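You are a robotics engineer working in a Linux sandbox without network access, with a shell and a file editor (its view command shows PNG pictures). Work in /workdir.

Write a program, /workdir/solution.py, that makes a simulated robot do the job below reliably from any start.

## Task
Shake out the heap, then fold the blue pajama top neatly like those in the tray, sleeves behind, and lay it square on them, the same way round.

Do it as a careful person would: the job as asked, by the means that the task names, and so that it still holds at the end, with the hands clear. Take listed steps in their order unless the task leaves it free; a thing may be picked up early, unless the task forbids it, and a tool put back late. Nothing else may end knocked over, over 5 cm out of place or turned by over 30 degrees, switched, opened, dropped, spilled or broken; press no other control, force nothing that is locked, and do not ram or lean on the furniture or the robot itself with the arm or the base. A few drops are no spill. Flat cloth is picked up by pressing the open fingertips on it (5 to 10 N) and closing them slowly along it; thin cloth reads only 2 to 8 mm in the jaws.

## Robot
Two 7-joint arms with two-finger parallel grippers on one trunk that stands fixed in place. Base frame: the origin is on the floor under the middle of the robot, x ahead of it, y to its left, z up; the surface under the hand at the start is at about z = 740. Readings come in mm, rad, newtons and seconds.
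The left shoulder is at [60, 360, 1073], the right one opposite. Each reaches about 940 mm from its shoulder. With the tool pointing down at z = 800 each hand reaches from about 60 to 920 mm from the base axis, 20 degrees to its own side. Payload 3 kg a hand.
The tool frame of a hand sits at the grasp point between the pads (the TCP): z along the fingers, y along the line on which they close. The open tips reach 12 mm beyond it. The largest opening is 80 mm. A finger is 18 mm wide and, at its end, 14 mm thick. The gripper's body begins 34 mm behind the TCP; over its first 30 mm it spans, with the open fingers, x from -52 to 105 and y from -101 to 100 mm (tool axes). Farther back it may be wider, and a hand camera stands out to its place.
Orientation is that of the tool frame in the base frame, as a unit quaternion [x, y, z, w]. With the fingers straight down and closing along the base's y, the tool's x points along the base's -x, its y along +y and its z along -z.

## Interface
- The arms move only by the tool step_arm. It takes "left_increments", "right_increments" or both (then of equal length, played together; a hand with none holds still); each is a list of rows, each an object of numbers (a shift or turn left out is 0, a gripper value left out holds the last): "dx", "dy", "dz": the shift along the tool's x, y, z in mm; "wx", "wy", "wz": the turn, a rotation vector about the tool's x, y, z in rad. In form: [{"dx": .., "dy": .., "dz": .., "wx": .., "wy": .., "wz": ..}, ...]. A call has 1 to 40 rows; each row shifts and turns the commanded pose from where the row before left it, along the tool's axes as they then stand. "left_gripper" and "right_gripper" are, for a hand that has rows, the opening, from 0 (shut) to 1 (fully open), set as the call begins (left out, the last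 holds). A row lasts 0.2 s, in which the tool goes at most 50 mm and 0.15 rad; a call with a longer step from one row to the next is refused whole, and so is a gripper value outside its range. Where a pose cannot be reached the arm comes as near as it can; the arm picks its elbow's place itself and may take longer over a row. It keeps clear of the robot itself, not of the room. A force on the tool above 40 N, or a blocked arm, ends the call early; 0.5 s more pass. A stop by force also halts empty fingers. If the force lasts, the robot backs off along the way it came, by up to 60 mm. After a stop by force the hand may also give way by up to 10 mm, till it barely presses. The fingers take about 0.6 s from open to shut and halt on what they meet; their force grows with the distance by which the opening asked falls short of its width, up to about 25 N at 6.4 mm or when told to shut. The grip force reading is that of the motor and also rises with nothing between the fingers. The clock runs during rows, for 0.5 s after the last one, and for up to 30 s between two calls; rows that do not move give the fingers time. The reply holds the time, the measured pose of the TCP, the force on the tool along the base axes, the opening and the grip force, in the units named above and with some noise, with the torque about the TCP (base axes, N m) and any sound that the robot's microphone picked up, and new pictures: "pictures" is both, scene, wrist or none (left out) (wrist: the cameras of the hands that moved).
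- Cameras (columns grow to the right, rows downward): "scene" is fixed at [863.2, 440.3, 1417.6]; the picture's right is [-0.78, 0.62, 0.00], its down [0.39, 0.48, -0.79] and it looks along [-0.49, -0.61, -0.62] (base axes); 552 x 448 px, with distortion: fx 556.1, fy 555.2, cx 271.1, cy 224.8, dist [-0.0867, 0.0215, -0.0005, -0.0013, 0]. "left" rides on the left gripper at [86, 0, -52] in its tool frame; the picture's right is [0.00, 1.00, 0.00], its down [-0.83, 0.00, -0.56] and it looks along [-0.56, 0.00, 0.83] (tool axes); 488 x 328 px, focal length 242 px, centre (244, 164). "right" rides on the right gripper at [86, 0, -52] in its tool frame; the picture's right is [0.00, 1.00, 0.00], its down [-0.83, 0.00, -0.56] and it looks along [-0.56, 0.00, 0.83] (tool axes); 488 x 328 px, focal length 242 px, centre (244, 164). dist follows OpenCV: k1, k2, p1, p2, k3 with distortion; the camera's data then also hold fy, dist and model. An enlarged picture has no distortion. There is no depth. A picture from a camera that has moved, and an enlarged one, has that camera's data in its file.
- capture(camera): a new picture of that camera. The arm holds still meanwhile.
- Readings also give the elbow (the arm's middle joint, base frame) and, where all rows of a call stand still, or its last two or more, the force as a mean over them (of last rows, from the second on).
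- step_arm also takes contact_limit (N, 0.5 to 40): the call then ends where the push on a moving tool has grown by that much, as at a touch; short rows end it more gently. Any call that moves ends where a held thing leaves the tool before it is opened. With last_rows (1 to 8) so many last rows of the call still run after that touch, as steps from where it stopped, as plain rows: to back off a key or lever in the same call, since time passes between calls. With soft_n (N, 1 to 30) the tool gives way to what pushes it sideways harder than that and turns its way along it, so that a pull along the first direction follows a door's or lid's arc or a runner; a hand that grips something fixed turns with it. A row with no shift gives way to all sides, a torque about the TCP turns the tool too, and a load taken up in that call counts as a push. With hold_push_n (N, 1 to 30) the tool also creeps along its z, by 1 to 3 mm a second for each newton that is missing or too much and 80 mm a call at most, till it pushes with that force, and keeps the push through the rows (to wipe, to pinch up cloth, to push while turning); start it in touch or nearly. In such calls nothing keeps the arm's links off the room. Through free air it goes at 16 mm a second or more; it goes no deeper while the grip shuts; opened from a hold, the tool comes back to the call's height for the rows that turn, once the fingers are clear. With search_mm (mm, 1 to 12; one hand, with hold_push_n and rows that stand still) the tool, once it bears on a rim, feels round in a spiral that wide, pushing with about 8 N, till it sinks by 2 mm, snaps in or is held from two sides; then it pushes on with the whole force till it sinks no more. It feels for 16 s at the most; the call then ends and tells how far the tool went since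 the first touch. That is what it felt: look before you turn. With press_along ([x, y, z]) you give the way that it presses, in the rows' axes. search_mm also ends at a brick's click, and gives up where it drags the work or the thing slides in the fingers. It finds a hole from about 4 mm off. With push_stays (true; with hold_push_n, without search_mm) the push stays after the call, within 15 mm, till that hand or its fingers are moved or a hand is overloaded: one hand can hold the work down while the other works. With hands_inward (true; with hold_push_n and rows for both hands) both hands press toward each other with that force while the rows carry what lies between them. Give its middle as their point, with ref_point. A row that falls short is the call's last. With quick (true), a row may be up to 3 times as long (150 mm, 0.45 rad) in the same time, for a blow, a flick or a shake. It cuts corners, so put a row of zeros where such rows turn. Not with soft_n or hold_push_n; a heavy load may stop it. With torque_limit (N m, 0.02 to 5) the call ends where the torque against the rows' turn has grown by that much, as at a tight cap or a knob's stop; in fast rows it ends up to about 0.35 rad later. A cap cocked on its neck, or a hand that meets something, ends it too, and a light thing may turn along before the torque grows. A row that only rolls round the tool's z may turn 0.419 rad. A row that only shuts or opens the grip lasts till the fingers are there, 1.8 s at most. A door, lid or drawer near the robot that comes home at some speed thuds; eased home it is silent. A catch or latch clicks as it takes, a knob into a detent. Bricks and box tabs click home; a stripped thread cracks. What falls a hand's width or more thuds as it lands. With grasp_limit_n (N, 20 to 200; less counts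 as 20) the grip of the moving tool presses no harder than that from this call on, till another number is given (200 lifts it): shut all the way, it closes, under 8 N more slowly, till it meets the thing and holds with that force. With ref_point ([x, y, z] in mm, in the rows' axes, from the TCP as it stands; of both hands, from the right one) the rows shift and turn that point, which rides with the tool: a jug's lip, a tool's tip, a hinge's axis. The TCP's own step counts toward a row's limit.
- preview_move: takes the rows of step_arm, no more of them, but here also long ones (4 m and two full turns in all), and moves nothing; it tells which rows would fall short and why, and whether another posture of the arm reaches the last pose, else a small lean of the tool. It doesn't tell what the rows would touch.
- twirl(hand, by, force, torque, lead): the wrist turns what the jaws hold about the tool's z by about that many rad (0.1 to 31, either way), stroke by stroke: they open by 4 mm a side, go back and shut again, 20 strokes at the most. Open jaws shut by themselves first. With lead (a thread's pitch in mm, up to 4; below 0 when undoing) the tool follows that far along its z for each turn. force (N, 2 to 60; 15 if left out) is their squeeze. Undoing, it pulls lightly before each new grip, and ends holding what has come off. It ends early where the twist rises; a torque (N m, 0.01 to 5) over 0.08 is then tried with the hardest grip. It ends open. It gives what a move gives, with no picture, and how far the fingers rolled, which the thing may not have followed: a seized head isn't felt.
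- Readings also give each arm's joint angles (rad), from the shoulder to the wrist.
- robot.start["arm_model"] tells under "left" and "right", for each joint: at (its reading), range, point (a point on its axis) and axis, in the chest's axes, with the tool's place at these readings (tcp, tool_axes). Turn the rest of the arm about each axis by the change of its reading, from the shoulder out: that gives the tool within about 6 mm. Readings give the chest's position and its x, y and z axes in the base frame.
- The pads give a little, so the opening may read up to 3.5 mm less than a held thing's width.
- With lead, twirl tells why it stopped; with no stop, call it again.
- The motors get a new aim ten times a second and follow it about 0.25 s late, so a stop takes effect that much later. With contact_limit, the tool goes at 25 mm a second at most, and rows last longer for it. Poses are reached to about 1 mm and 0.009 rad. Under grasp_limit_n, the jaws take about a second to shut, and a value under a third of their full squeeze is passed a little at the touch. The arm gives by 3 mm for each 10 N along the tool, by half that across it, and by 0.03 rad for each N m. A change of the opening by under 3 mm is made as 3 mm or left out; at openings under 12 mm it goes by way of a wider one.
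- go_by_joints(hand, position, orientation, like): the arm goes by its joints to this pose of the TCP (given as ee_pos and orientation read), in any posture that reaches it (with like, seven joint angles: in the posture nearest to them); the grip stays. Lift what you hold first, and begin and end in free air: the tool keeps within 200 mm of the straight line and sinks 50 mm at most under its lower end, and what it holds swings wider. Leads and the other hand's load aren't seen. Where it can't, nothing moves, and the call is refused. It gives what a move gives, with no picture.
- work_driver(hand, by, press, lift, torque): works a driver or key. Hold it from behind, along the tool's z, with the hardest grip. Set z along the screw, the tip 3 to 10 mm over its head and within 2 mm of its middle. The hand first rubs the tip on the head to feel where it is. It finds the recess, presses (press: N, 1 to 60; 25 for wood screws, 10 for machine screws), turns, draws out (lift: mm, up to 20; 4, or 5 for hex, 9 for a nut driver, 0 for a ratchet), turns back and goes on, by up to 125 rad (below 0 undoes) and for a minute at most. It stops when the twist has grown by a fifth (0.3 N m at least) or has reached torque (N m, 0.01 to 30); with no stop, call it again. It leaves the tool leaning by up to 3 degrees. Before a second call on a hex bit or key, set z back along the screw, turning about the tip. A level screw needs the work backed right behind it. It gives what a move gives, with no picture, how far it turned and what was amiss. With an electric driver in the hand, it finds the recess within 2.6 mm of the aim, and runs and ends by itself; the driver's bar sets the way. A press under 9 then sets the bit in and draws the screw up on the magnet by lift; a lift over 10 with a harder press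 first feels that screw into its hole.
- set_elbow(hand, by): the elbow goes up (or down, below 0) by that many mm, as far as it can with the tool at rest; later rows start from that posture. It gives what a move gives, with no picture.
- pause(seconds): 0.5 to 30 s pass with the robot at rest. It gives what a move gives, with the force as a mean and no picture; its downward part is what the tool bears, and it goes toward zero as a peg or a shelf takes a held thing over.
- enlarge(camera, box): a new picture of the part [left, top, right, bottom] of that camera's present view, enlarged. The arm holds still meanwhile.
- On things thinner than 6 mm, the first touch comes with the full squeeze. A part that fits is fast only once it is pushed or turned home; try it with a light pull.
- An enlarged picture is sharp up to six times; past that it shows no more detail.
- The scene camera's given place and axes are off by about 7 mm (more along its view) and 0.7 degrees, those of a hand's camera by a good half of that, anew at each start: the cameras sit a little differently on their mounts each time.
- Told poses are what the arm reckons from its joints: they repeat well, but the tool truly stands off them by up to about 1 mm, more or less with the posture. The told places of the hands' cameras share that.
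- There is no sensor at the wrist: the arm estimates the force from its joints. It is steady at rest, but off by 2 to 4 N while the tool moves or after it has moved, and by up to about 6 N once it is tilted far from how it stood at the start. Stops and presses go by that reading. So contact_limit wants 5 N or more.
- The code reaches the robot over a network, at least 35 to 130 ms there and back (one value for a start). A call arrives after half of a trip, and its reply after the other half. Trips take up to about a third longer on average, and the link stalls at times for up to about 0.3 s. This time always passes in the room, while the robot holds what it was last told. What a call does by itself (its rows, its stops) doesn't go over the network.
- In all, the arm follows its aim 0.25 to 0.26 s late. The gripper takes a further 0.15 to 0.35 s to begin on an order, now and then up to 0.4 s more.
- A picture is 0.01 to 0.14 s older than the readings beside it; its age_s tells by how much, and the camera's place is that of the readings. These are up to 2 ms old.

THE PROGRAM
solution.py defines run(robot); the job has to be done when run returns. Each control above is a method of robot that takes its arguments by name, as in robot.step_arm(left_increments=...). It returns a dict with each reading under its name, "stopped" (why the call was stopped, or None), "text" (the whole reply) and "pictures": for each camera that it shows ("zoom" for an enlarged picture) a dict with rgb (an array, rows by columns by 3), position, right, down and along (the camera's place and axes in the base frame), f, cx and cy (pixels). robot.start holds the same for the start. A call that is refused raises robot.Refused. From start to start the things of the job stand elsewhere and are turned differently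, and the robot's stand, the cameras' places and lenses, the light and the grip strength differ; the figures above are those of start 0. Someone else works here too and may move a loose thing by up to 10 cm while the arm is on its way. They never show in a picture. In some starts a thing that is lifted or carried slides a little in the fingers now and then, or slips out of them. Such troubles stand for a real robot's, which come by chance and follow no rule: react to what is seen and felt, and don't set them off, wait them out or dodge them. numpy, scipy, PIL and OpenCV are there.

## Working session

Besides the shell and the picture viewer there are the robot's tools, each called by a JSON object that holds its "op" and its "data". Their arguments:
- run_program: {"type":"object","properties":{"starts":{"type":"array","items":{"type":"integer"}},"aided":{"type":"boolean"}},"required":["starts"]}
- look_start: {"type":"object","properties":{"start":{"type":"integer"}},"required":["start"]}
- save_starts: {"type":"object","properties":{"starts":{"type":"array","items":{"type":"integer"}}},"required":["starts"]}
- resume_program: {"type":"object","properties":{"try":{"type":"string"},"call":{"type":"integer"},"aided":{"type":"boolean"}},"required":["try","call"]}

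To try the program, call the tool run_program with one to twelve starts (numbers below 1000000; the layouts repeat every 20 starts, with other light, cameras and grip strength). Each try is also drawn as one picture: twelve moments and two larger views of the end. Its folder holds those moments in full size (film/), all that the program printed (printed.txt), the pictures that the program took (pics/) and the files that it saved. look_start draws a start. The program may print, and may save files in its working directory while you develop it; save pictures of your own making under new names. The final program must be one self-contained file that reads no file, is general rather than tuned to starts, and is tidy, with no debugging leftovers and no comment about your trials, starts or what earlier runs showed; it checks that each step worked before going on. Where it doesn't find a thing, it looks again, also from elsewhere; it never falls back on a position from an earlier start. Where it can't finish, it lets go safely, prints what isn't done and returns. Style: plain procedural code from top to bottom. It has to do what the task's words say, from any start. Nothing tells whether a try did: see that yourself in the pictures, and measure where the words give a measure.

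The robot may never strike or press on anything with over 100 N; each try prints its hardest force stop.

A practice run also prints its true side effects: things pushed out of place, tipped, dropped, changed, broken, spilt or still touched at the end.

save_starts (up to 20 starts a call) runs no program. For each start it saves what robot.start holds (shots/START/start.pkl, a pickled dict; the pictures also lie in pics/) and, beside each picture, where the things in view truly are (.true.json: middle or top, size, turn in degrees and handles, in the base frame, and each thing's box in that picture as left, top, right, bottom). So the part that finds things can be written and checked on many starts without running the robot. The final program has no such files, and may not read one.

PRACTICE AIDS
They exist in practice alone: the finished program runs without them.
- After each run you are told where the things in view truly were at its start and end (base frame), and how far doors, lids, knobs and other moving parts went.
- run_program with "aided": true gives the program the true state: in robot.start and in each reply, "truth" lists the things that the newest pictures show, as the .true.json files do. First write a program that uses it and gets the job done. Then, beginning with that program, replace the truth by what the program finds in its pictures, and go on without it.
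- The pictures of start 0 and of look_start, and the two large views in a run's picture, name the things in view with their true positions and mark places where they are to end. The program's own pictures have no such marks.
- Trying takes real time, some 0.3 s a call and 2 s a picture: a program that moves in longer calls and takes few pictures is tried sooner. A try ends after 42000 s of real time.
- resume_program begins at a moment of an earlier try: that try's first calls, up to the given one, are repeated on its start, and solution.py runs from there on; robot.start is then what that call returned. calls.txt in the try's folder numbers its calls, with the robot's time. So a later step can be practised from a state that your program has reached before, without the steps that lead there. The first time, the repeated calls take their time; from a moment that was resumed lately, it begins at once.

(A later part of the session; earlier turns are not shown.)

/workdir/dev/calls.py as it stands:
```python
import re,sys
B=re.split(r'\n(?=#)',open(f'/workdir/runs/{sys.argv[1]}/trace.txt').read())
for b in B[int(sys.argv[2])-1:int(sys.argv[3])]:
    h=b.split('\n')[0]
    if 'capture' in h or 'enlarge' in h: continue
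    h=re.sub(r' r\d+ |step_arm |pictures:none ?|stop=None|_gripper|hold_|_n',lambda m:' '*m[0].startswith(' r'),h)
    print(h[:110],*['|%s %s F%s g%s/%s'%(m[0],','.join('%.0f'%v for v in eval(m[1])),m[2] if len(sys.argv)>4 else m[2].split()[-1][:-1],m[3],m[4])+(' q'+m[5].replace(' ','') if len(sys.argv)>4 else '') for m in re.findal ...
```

View /tmp/k.png

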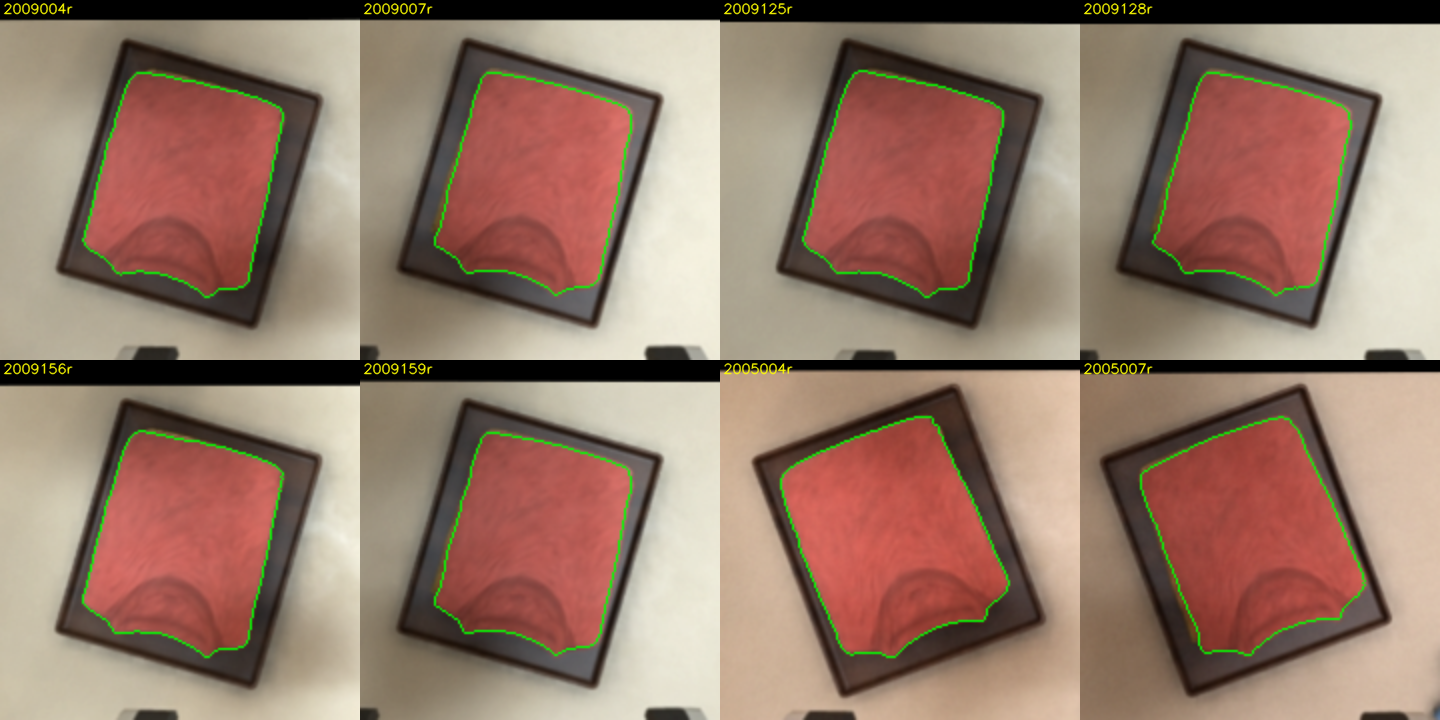

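```bash
cd /workdir; cmp solution.py dev/solution_019.py; cd runs; python3 ../dev/calls.py 017_start8 81 124 v | grep -v "^$" | cut -c1-330; grep -A3 "^#8[4-9] " 017_start8/trace.txt | grep "^    l" | sed 's/F\[.*q\[/q[/'; for d in 017_start1 017_start4 017_start12 018_start3 018_start6; do grep -A2 "hold_push_n:6" $d/trace.txt | grep "^    r" | cut -c1-60 | head -2 | tr '\n' ' '; echo; done
```

```text
#81 t134.9 11 {left:0.55 right:0.55}  |l 725,-30,869 F[0.10 0.60 0] g44.1/0.0 q[0.2,1.1,0.4,0.9,-0.1,1.3,-1.7] |r 592,-135,870 F[1.00 -0.80 -0.90] g43.8/0.1 q[0.0,0.4,0.4,2.3,0.3,0.3,-0.7]
#84 t137.4 4 {}  |l 707,-45,762 F[0.70 0.90 -0.30] g44.1/0.1 q[0.3,1.3,0.4,0.9,-0.1,1.1,-1.7] |r 602,-120,761 F[0.60 -1.00 -0.10] g43.8/0.0 q[0.1,0.7,0.3,2.2,0.2,0.1,-0.7]
#85 t138.4 2 {push:7 left:0.55 right:0.55}  |l 706,-46,758 F[-0.40 0.60 2.10] g44.1/0.2 q[0.3,1.3,0.4,0.9,-0.1,1.1,-1.7] |r 603,-119,757 F[-1.20 -0.70 1.60] g43.5/0.1 q[0.1,0.7,0.3,2.2,0.2,0.1,-0.7]
#86 t139.4 2 {push:7 left:0.55 right:0.55}  |l 706,-46,757 F[-0.50 2.10 6] g44.1/0.1 q[0.3,1.3,0.4,0.9,-0.1,1.1,-1.7] |r 603,-119,757 F[-3 -4 7] g43.5/0.0 q[0.1,0.7,0.3,2.2,0.2,0.1,-0.7]
#87 t145.0 1 {push:7 left:0 right:0}  |l 706,-48,758 F[0.70 -1.20 7] g3.5/36.6 q[0.3,1.3,0.4,0.9,-0.1,1.1,-1.7] |r 604,-118,756 F[-1.60 -0.80 7] g3.8/14.4 q[0.1,0.7,0.3,2.1,0.2,0.1,-0.7]
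#88 t150.6 24 {left:0 right:0}  |l 523,229,829 F[0.30 0.30 0.30] g3.5/37.2 q[-0.5,0.4,0.6,2.3,0.1,0.8,-2.1] |r 416,155,829 F[-0.30 -0.90 -1.00] g3.8/13.9 q[1.0,0.5,-0.1,2.2,-0.0,0.1,0.2]
#89 t151.7 set_elbow 0 {hand:left by:200}  |l 522,229,828 F[0.50 -0.40 1.40] g3.5/37.1 q[-0.2,0.4,0.4,2.3,0.3,0.8,-2.2] |r 417,155,829 F[-1.00 -0.90 -0.80] g3.8/13.9 q[1.0,0.5,-0.1,2.2,-0.0,0.1,0.2]
#90 t153.1 3 {left:0 right:0}  |l 510,249,778 F[0.80 0.30 1.20] g3.5/37.2 q[-0.2,0.5,0.3,2.3,0.1,0.7,-2.1] |r 404,175,776 F[0.30 -1.60 0.70] g3.8/13.6 q[1.0,0.7,-0.0,2.1,0.0,0.0,0.2]
#91 t158.7 1 {left:0.25 right:0.25}  |l 510,248,778 F[2.40 -0.20 1.50] g20.3/0.0 q[-0.2,0.5,0.3,2.3,0.1,0.7,-2.1] |r 404,175,776 F[0.30 -1.40 -0.70] g19.7/0.0 q[1.0,0.7,-0.0,2.1,0.0,0.0,0.2]
#92 t160.5 6 {}  |l 511,284,853 F[1.10 0.60 -0.90] g20.3/0.0 q[-0.2,0.3,0.3,2.3,0.1,0.9,-2.1] |r 372,188,854 F[-0.20 -0.90 -0.70] g19.7/0.0 q[1.0,0.5,0.0,2.1,0.0,0.2,0.3]
#93 t164.0 11 {left:1.00 right:1.00}  |l 540,253,1169 F[1.00 0.70 -0.80] g79.8/0.0 q[-0.1,-0.2,0.4,2.0,-0.1,1.3,-1.3] |r 544,-74,1170 F[0.70 0.10 0.40] g80.0/0.0 q[0.6,0.1,-0.1,1.7,-0.1,1.4,-1.0]
#98 t167.9 13 {left:1.00 right:1.00}  |l 481,271,1170 F[0.40 -0.10 -0.70] g79.8/0.1 q[-0.1,-0.4,0.3,2.2,0.1,1.3,-1.5] |r 537,-354,1051 F[1.00 -0.90 -0.30] g80.0/0.0 q[0.3,0.1,-0.3,2.0,0.0,1.5,-0.0]
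#100 t169.5 4 {left:1.00 right:1.00}  |l 480,270,1170 F[0 -1.00 0.70] g79.8/0.0 q[-0.1,-0.4,0.3,2.2,0.1,1.3,-1.5] |r 539,-514,1049 F[1.20 0.20 -0.70] g80.0/0.1 q[0.2,0.2,-0.5,1.9,-0.0,1.5,-0.3]
#102 t173.1 13 {left:1.00 right:1.00}  |l 488,295,1170 F[0.10 -0.50 -0.70] g79.8/0.1 q[-0.1,-0.4,0.3,2.2,-0.1,1.3,-1.4] |r 486,-33,1170 F[0.20 -2.10 0.70] g80.0/0.0 q[0.7,-0.1,-0.0,1.9,-0.1,1.4,-0.9]
#107 t178.8 9 {left:0.60 right:0.60}  |l 619,143,869 F[1.40 0.30 0.20] g47.6/0.0 q[-0.0,0.6,0.4,1.8,0.0,1.0,-2.3] |r 481,34,871 F[1.00 -1.10 -1.40] g48.1/0.0 q[0.8,0.3,-0.1,2.3,-0.0,0.2,0.1]
#110 t180.7 4 {}  |l 601,132,764 F[-0.40 1.50 -0.10] g47.6/0.1 q[0.0,0.7,0.4,1.9,-0.0,0.8,-2.3] |r 499,49,764 F[-0.30 -1.20 0.50] g48.1/0.5 q[0.8,0.7,-0.0,2.2,-0.0,-0.0,0.1]
#111 t181.7 set_elbow 0 {hand:left by:200}  |l 601,132,764 F[0.60 0.10 0.30] g47.6/0.0 q[0.1,0.7,0.2,1.9,0.1,0.8,-2.4] |r 499,49,763 F[-0.20 -1.10 0.60] g48.1/0.1 q[0.8,0.7,-0.0,2.2,-0.0,-0.0,0.1]
#112 t182.7 2 {push:7 left:0.60 right:0.60}  |l 600,131,760 F[0 0.90 4] g47.8/0.5 q[0.1,0.7,0.2,1.9,0.1,0.8,-2.4] |r 499,50,762 F[-0.30 -2.10 2.80] g47.8/0.0 q[0.8,0.7,-0.0,2.2,-0.0,-0.0,0.1]
#113 t183.7 2 {push:7 left:0.60 right:0.60}  |l 599,131,760 F[0.50 0.90 5] g47.6/0.0 q[0.1,0.7,0.2,1.9,0.1,0.8,-2.4] |r 500,50,762 F[-0.50 -2.80 5] g47.8/0.1 q[0.8,0.7,-0.0,2.2,-0.0,-0.0,0.1]
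#114 t186.4 1 {push:7 left:0 right:0}  |l 599,131,759 F[1.60 -0.80 5] g6.1/29.6 q[0.1,0.7,0.2,1.9,0.1,0.8,-2.4] |r 501,51,762 F[1.00 -0.90 7] g6.1/19.2 q[0.8,0.7,-0.0,2.2,-0.0,-0.0,0.1]
#115 t189.8 14 {left:0 right:0}  |l 514,242,1044 F[-0.80 0.20 -1.00] g6.1/29.1 q[-0.1,-0.1,0.3,2.3,0.4,1.2,-2.7] |r 409,152,1043 F[1.00 0.50 -0.90] g5.2/37.5 q[1.0,0.1,-0.0,2.1,-0.1,0.6,0.4]
#116 t191.7 6 {left:0 right:0}  |l 533,110,1048 F[-2.10 -2.20 -1.00] g5.8/28.3 q[-0.0,-0.0,0.4,2.2,0.4,1.0,-2.3] |r 444,4,1048 F[0.70 1.00 -0.70] g5.2/37.3 q[0.9,-0.2,-0.1,2.4,0.1,0.6,-0.2]
#117 t193.5 5 {left:0 right:0}  |l 547,-18,1048 F[-0.10 -0.80 0.70] g5.8/28.4 q[0.1,0.1,0.5,2.0,0.4,0.8,-1.9] |r 481,-138,1048 F[0.50 0.70 -1.40] g5.2/36.6 q[0.8,-0.3,-0.4,2.5,0.1,0.6,-0.6]
#118 t195.1 5 {left:0 right:0}  |l 561,-151,1047 F[-0.90 0.30 -0.10] g5.8/27.8 q[0.4,0.4,0.4,1.8,0.1,0.6,-1.4] |r 516,-281,1047 F[0.70 0.60 -0.50] g5.2/36.9 q[0.7,-0.4,-0.6,2.5,0.1,0.8,-1.1]
#119 t196.3 set_elbow 0 {hand:right by:200}  |l 561,-150,1047 F[-0.60 -0.80 1.90] g5.8/28.0 q[0.4,0.4,0.4,1.8,0.1,0.6,-1.4] |r 516,-281,1047 F[-0.80 1.40 -0.50] g5.2/37.5 q[0.5,-0.3,-0.4,2.5,0.2,0.8,-1.2]
#120 t198.2 5 {left:0 right:0}  |l 573,-285,1046 F[0.10 -1.90 1.10] g5.5/27.2 q[0.7,0.7,0.2,1.5,-0.1,0.4,-1.0] |r 554,-423,1048 F[0 -0.70 -1.80] g5.2/36.8 q[0.4,-0.2,-0.6,2.3,0.2,0.9,-1.7]
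#121 t199.8 5 {left:0 right:0}  |l 574,-403,1042 F[-0.80 -1.60 0.90] g5.5/26.7 q[1.0,1.0,0.0,0.9,-0.2,0.1,-0.6] |r 581,-544,1048 F[0.20 1.50 -1.20] g5.2/37.2 q[0.3,0.1,-0.8,2.1,0.3,1.1,-2.1]
#122 t200.8 2 {pictures:wrist}  |l 574,-404,1042 F[-0.80 -1.40 1.90] g5.5/26.8 q[1.0,1.0,0.0,0.9,-0.2,0.1,-0.6] |r 581,-544,1048 F[-0.20 0.40 -1.40] g5.2/36.8 q[0.3,0.1,-0.8,2.1,0.3,1.1,-2.1]
#123 t205.0 17 {left:0 right:0}  |l 388,-426,812 F[2.20 -3 3] g5.5/26.7 q[1.2,1.2,-0.0,0.9,-0.1,0.6,-0.5] |r 393,-563,812 F[1.80 0.40 5] g5.2/37.3 q[0.2,0.3,-0.7,2.5,0.5,0.8,-2.5]
#124 t206.2 set_elbow 0 {hand:right by:200}  |l 388,-426,812 F[2.10 -2.50 2.70] g5.5/26.1 q[1.2,1.2,-0.0,0.9,-0.1,0.6,-0.5] |r 393,-563,812 F[1.20 0.50 5] g5.2/36.6 q[-0.1,0.3,-0.5,2.5,0.4,0.7,-2.5]
    l [707.4, -45.4, 761.8] q[0.3, 1.3, 0.4, 0.9, -0.1, 1.1, -1.7] el[362 237 1091]
    l [706.4, -46.4, 757.6] q[0.3, 1.3, 0.4, 0.9, -0.1, 1.1, -1.7] el[362 237 1088]
    l [706.5, -46.5, 757.1] q[0.3, 1.3, 0.4, 0.9, -0.1, 1.1, -1.7] el[362 236 1087]
    l [706.4, -47.7, 758.0] q[0.3, 1.3, 0.4, 0.9, -0.1, 1.1, -1.7] el[362 236 1087]
    l [522.6, 228.8, 828.8] q[-0.5, 0.4, 0.6, 2.3, 0.1, 0.8, -2.1] el[255 401 1332]
    l [522.5, 228.8, 828.3] q[-0.2, 0.4, 0.4, 2.3, 0.3, 0.8, -2.2] el[251 373 1337]
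    r [471.8, -212.7, 807.6] F[0.90 -0.20 6] gap 76.6 0.5 q[     r [489.4, -215.2, 806.3] F[0 0.80 3] gap 76.5 0.1 q[0.1, 
    r [574.6, -376.3, 810.5] F[0.20 2.30 5] gap 77.0 0.3 q[0     r [588.5, -389.9, 807.0] F[-1.00 3 -0.50] gap 77.0 0.0 q 
    r [401.3, -386.9, 810.1] F[-1.20 -0.30 4] gap 77.2 0.8 q     r [425.8, -396.4, 807.1] F[-4 2.20 5] gap 76.8 0.0 q[-0. 
    r [484.9, -449.1, 807.8] F[-0.80 2.10 5] gap 77.1 0.9 q[     r [489.7, -448.7, 807.0] F[-2.10 0.60 4] gap 77.1 0.0 q[ 
    r [524.7, -338.8, 809.2] F[0 -0.70 4] gap 77.6 0.0 q[0.1     r [543.3, -319.9, 805.1] F[-4 -3 6] gap 77.2 0.1 q[0.1,  
```

```bash
cd /workdir && ls && ls dev runs | head -150 && wc -l src/*.py && cat src/a_head.py src/b_move.py
```

```text
dev
pics
runs
shots
solution.py
src
start0
dev:
P.py
air_common.py
base0.py
build.py
calls.py
dry.py
e1.py
e2.py
e3.py
e4.py
e5.py
ed.py
ends.py
endshots.py
faults.py
fin.py
fin_020.png
fin_020.txt
grid.py
grid.sh
gridshow.py
hook.py
imp.py
kin.py
lay.py
lg.sh
mont.py
off.py
ov.py
pin.py
pk.py
probe.py
reh.py
reh.sh
rp.py
rv.py
seq.py
sim.py
sk.py
sk2.py
solution_019.py
src_009
src_012
src_013
src_015
src_018
st.py
story.py
tab.py
tb.py
top.py
tr.py
tru.py
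tru2.py
v1.py
v10.py
v11.py
v2.py
v3.py
v4.py
v5.py
v6.py
v7.py
v8.py
v9.py
vis.py
world.py

runs:
003_start0
004_start0
004_start13
004_start3
004_start6
005_start0
006_start0
007_start0
007_start12
007_start13
007_start14
007_start2
007_start3
007_start7
007_start8
008_start0
008_start12
008_start14
008_start16
008_start19
008_start2
008_start3
008_start4
008_start7
008_start8
009_start0
009_start12
009_start14
009_start16
009_start19
009_start2
009_start3
009_start4
009_start7
009_start8
010_start0
010_start1
010_start10
010_start12
010_start14
010_start16
010_start19
010_start2
010_start3
010_start4
010_start7
010_start8
011_start12
011_start19
011_start4
011_start8
012_start11
012_start18
012_start2
012_start5
012_start6
013_start21
013_start24
013_start27
013_start28
013_start29
013_start32
013_start33
013_start35
013_start37
013_start39
014_start0
014_start10
014_start11
014_start13
014_start14
014_start17
014_start18
014_start2
014_start3
014_start5
014_start6
014_start9
015_start1
015_start10
   84 src/a_head.py
  190 src/b_move.py
  213 src/c_see.py
   93 src/d_look.py
  467 src/e_work.py
 1047 total
"""Shake out the blue pajama top, fold it and lay it on the pile in the tray.

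Lengths are in mm and angles in degrees. A hand's pose is [x, y, z, yaw, lean_x, lean_y]:
at yaw 0 the fingers close along the base's y, and the lean tells which way they point.
A garment's frame is (origin, heading): u runs from the collar to the hem, v across.
"""
import cv2
import numpy as np
from scipy import ndimage, optimize, spatial
from scipy.spatial.transform import Rotation

HANDS = ("left", "right")
SIDE = {"left": 1, "right": -1}
SHOULDER = {hand: np.array([60.0, 360.0 * SIDE[hand], 1073.0]) for hand in HANDS}
REACH = 932.0
FINGERTIP = 14.0
HANDS_APART = 120.0
FINGERS_DOWN = np.diag([-1.0, 1.0, -1.0])
TABLE_Z = 740.0
PILE_RIM = 6.0  # how far the pile's outline lies outside the rectangle that is measured on it

# Balls (x, y, z, radius, berth) that cover a gripper with its camera, in the tool frame, and the
# forearm, from the wrist joint back (x) and to the left (y). The berth is what the robot keeps
# clear around them; where it lacks that room, it swings an elbow out wide.
HAND_BALLS = np.array([[0, -72, -64, 34, 36], [0, 72, -64, 34, 36], [0, 0, -72, 48, 32], [84, 0, -55, 26, 15],
                       [62, 0, -122, 26, 15], [0, 0, -135, 50, 36], [0, 0, -195, 52, 41], [0, 0, -242, 52, 30]])
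FOREARM_BALLS = np.array([[0, 0, 0, 52, 48], [0, 80, 0, 55, 0], [90, 0, 0, 30, 58], [100, 80, 0, 35, 0],
                          [180, 30, 0, 55, 42], [270, 0, 0, 60, 50], [370, 0, 0, 110, 20]])
RADII, BERTHS = np.vstack([HAND_BALLS, FOREARM_BALLS])[:, 3:].T
COLUMN_BALLS = np.array([[0, 0, 0, 110], [0, 0, -130, 90], [0, 0, -250, 90]])

# The map of the table as seen from above.
CELL = 2.0
MAP_X = np.arange(120.0, 1100.0, CELL)
MAP_Y = np.arange(-800.0, 700.0, CELL)
MAP_XY = np.stack(np.meshgrid(MAP_X, MAP_Y, indexing="ij"), -1)

# The cut of the top: half of its outline (u, v) when it lies flat.
LENGTH = 431.0
HALF_WIDTH = 158.0
OUTLINE = {
    "yoke": [(16, 0), (13, 28), (0, 53), (17, 72), (42, 135)],
    "sleeve": [(42, 135), (103, 247), (180, 201), (173, 161)],
    "side": [(200, HALF_WIDTH), (LENGTH, HALF_WIDTH)],
    "hem": [(LENGTH, HALF_WIDTH), (LENGTH, 0)],
}
WORKING_ROOM = np.array([(0, 53), (42, 135), (103, 220), (260, 190), (LENGTH - 30, 190), (LENGTH, 160)])
CUFF_GRIP = np.array([110.0, 205.0])
HEM_GRIP = np.array([LENGTH - 16, HALF_WIDTH - 16])

# The robot's latest readings, and what it has seen of the pile and the table.
NOW = {}
SCENE = {}


# ---------------------------------------------------------------- geometry

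def unit(angle):
    return np.array([np.cos(np.radians(angle)), np.sin(np.radians(angle))])


def heading(vector):
    return float(np.degrees(np.arctan2(vector[1], vector[0])))


def wrap(angle, period=360.0):
    return (angle + period / 2) % period - period / 2


def to_base(frame, uv):
    return frame[0] + np.asarray(uv, float) @ np.array([unit(frame[1]), unit(frame[1] + 90)])


def to_frame(frame, xy):
    return (np.asarray(xy, float) - frame[0]) @ np.array([unit(frame[1]), unit(frame[1] + 90)]).T


def along_line(corners, spacing=6.0):
    """Evenly spaced points on a polyline."""
    corners = np.asarray(corners, float)
    run_length = np.r_[0, np.cumsum(np.linalg.norm(np.diff(corners, axis=0), axis=1))]
    at = np.arange(spacing / 2, run_length[-1], spacing)
    return np.stack([np.interp(at, run_length, corners[:, i]) for i in (0, 1)], -1)


# ---------------------------------------------------------------- moving

def lean_matrix(lean):
    lean = np.asarray(lean, float)
    turn = np.stack([lean[..., 1], -lean[..., 0], np.zeros(lean.shape[:-1])], -1)
    return Rotation.from_rotvec(turn, degrees=True).as_matrix()


def tool_axes(pose):
    pose = np.asarray(pose, float)
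    yaw = Rotation.from_rotvec(pose[..., 3:4] * [0, 0, 1], degrees=True).as_matrix()
    return lean_matrix(pose[..., 4:]) @ yaw @ FINGERS_DOWN


def pose_of(hand):
    axes = Rotation.from_quat(NOW[hand + "_orientation"]).as_matrix()
    lean = np.degrees(np.arccos(np.clip(-axes[2, 2], -1, 1))) * unit(heading(axes[:, 2]))
    yaw = heading(-(lean_matrix(lean).T @ axes)[:, 0])
    return np.array([*NOW[hand + "_ee_pos"], wrap(yaw + 70 * SIDE[hand]) - 70 * SIDE[hand], *lean])


def shifted(poses, shift):
    return {hand: pose + np.r_[shift, 0, 0, 0] for hand, pose in poses.items()}


def raised(poses, by):
    return shifted(poses, [0, 0, by])


def backed_off(pose):
    """The pose from which a hand comes down to a pinch."""
    return np.concatenate([pose[..., :3] + [0, 0, 50] - 70 * tool_axes(pose)[..., 2], pose[..., 3:]], -1)


def normed(vectors):
    return vectors / np.linalg.norm(vectors, axis=-1, keepdims=True)


def beyond(value, limit, scale):
    return (np.maximum((value - limit) / scale, 0)) ** 2


def arm_shape(hand, poses):
    """For each pose, with the elbow up: the balls that cover the arm, and how hard the pose is on its joints."""
    axes = tool_axes(poses)
    fingers = axes[..., 2]
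    flange = poses[:, :3] - 207 * fingers - SHOULDER[hand]
    axle = normed(np.cross([0, 0, 1], flange))
    for _ in range(2):
        offset = normed(np.cross(fingers, axle))
        wrist = flange - 88 * offset
        reach = np.linalg.norm(wrist, axis=1, keepdims=True)
        bend = 0.21 + np.arccos(np.clip((reach ** 2 + 393 ** 2 - 327 ** 2) / (2 * 393 * reach), -1, 0.99))
        left = normed(np.cross([0, 0, 1], wrist))
        forearm = (np.cos(bend) * wrist + np.sin(bend) * np.cross(left, wrist)) / reach
        bent = np.sum(np.cross(forearm, fingers) * left, 1)
        axle = np.cross(forearm, fingers) + (0.5 - np.minimum(bent, 0))[:, None] * left
    balls = np.hstack([poses[:, None, :3] + HAND_BALLS[:, :3] @ axes.transpose(0, 2, 1),
                       (SHOULDER[hand] + wrist)[:, None] + FOREARM_BALLS[:, :2] @ np.stack([-forearm, normed(axle)], 1)])
    wind = np.degrees(np.arctan2(-np.sum(offset * axes[..., 1], 1), -np.sum(offset * axes[..., 0], 1)))
    rough = poses[:, 3] - np.degrees(np.arctan2(wrist[:, 1], wrist[:, 0]))
    wind = SIDE[hand] * (rough + wrap(wind - rough))
    straight = 1.2 * np.abs(np.sum(fingers * left, 1)) - bent
    return balls, np.stack([beyond(reach[:, 0], 670, 22), beyond(np.linalg.norm(wrist * [1, 1, 0.6], axis=1), 262, -15),
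                            beyond(np.abs(wind + 45), 115, 18), beyond(straight, -0.2, 0.2)], 1)


def awkwardness(pairs, floor):
    """For each pair of poses: measures of how near the arms come to their limits, each other, the walls and the floor."""
    (left, left_strain), (right, right_strain) = (arm_shape(hand, pairs[:, i]) for i, hand in enumerate(HANDS))
    room = RADII + BERTHS
    apart = (np.linalg.norm(left[:, :, None] - right[:, None], axis=-1) - room).min(2) - room
    measures = [left_strain, right_strain, beyond(apart, 28, -9)]
    for balls, other in ((left, "right"), (right, "left")):
        column = np.linalg.norm(balls[:, :, None] - SHOULDER[other] - COLUMN_BALLS[:, :3], axis=-1) - COLUMN_BALLS[:, 3]
        off_pile = np.maximum(outside(SCENE["pile"], balls[..., :2]), balls[..., 2] - SCENE["pile"]["top"] + 4)
        height = np.minimum((balls[..., 2] - RADII).min(1) - floor, (off_pile - RADII).min(1))
        measures += [beyond((column.min(2) - room).min(1), 28, -9), beyond(height, 8, -6),
                     beyond((balls[..., 1] + RADII).max(1), SCENE["left"] - 15, 12),
                     beyond((balls[..., 1] - RADII).min(1), SCENE["right"] + 15, -12)]
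    return np.column_stack(measures)


def easy_pose(hand, place, yaw):
    """A pose for one hand by itself: upright, but leaning a little where it is near its shoulder or far from it."""
    arm = np.asarray(place[:2]) - SHOULDER[hand][:2]
    lean = np.interp(np.linalg.norm(arm), [250, 360], [-26, 0]) + np.interp(np.linalg.norm([*arm, place[2] - 850]), [730, 870], [0, 33])
    return np.r_[place, yaw, lean * normed(arm)]


def parked(y=0):
    return {hand: easy_pose(hand, [480, y + 270 * SIDE[hand], 1170], -90 * SIDE[hand]) for hand in HANDS}


def within_reach(pair):
    """A pair of places, drawn in together if one of them lies beyond its arm's reach."""
    for place, hand in zip(pair, HANDS):
        arm = place - SHOULDER[hand]
        excess = np.linalg.norm(arm[:2]) - np.sqrt(REACH ** 2 - arm[2] ** 2)
        pair = pair - max(excess, 0) * np.r_[normed(arm[:2]), 0]
    return pair


def plan_course(places, closing, slack, turning=True):
    """Poses for both hands that pinch at the first pair of places and take the cloth through the others.

    The fingers close along the heading closing, give or take the slack, and then turn with the line
    between the hands. They lean only as far as reach and room demand. None if that can't be done.
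    """
    places = np.array([places[0], *map(within_reach, places[1:])])
    count = len(places)
    turns = turning * np.unwrap([heading(left - right) for left, right in places], period=360)
    floor = np.minimum(places[:, :, 2].min(1), places[count // 2:, :, 2].min())
    level = np.r_[2, 0.15 * (places[1:, :, 2].min(1) < floor[1:] + 15)][:, None]

    def pairs_of(values):
        yaws = values[:, None, :2, None] + (turns - turns[0])[:, None, None]
        leans = values[:, 2:].reshape(-1, count, 2, 2)
        upward = lean_matrix(leans.reshape(-1, 2))[:, :, 2].reshape(-1, count, 2, 3)
        return np.concatenate([places + FINGERTIP * (upward - [0, 0, 1]), yaws, leans], -1)

    def faults(values):
        pairs = pairs_of(values)
        yaws, leans = pairs[..., 3], pairs[..., 4:]
        pitch, roll = (np.sum(leans * np.moveaxis(unit(yaws + turn), 0, -1), -1) for turn in (0, 90))
        parts = [awkwardness(pairs.reshape(-1, 2, 6), np.tile(floor, len(values))),
                 awkwardness(backed_off(pairs[:, 0].reshape(-1, 6)).reshape(-1, 2, 6), floor[0]),
                 leans / 45, np.diff(leans, axis=1) / 20, (pitch - pitch[:, :1]) / 25, roll * level,
                 wrap(yaws[:, 0] + 90 - closing, 180) / slack]
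        return np.hstack([part.reshape(len(values), -1) for part in parts])

    def slopes(values):
        both = faults(values + 0.05 * np.eye(len(values) + 1, len(values)))
        return (both[:-1] - both[-1]).T / 0.05

    choices = [wrap(closing + np.array([90, 270]) + 70 * SIDE[hand]) - 70 * SIDE[hand] for hand in HANDS]
    fits = [optimize.least_squares(lambda values: faults(values[None])[0], np.r_[left, right, [0, -15, 0, 15] * count],
                                   slopes, ftol=0.003, max_nfev=40, x_scale=10.0) for left in choices[0] for right in choices[1]]
    pairs = pairs_of(min(fits, key=lambda fit: fit.cost).x[None])[0]
    note("plan", awkwardness(pairs, floor).max(), np.unravel_index(awkwardness(pairs, floor).argmax(), awkwardness(pairs, floor).shape), pairs[0])
    return [dict(zip(HANDS, pair)) for pair in pairs] if awkwardness(pairs, floor).max() < 9 else None


def play(robot, paths, grip=None, **settings):
    """One step_arm call that takes each hand through its poses; returns why it stopped, or None."""
    for hand, path in paths.items():
        path = np.array([pose_of(hand), *path])
        axes = tool_axes(path)
        shifts = np.einsum("nij,ni->nj", axes[:-1], np.diff(path[:, :3], axis=0))
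        turns = Rotation.from_matrix(axes[:-1].transpose(0, 2, 1) @ axes[1:]).as_rotvec()
        settings[hand + "_increments"] = [dict(zip(("dx", "dy", "dz", "wx", "wy", "wz"), row))
                                          for row in np.round(np.hstack([shifts, turns]), 5).tolist()]
        if grip is not None:
            settings[hand + "_gripper"] = grip / 80.0
    NOW.update(robot.step_arm(**settings))
    return NOW["stopped"]


def hold_still(robot, hands, rows, **settings):
    return play(robot, {hand: [pose_of(hand)] * rows for hand in hands}, **settings)


def rows_through(waypoints, step):
    paths = {hand: [pose_of(hand)] for hand in waypoints[0]}
    for goal in waypoints:
        changes = [goal[hand] - path[-1] for hand, path in paths.items()]
        count = max(max(np.linalg.norm(c[:3]) / step, np.linalg.norm(c[3:]) / 7.5) for c in changes)
        for hand, path in paths.items():
            path.extend(np.linspace(path[-1], goal[hand], int(count) + 2)[1:])
    return {hand: path[1:] for hand, path in paths.items()}


def move(robot, *waypoints, step=42.0, **settings):
    """Take the hands through the waypoints, keeping the elbows up; raises RuntimeError if they don't get there."""
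    paths = rows_through(waypoints, step)
    while any(paths.values()):
        part = {hand: path[:24] for hand, path in paths.items()}
        stopped = play(robot, part, **settings)
        if stopped:
            raise RuntimeError(stopped)
        for hand, path in part.items():
            if np.linalg.norm(pose_of(hand)[:3] - path[-1][:3]) > 20:
                raise RuntimeError(f"the {hand} hand fell short of its goal")
            wrist = arm_shape(hand, path[-1][None])[0][0, len(HAND_BALLS)] - SHOULDER[hand]
            if abs((NOW[hand + "_elbow"] - SHOULDER[hand])[:2] @ unit(heading(wrist) + 90)) > 60 and NOW[hand + "_joint angles"][5] > 0.6:
                NOW.update(robot.set_elbow(hand=hand, by=200))
        paths = {hand: path[24:] for hand, path in paths.items()}
```

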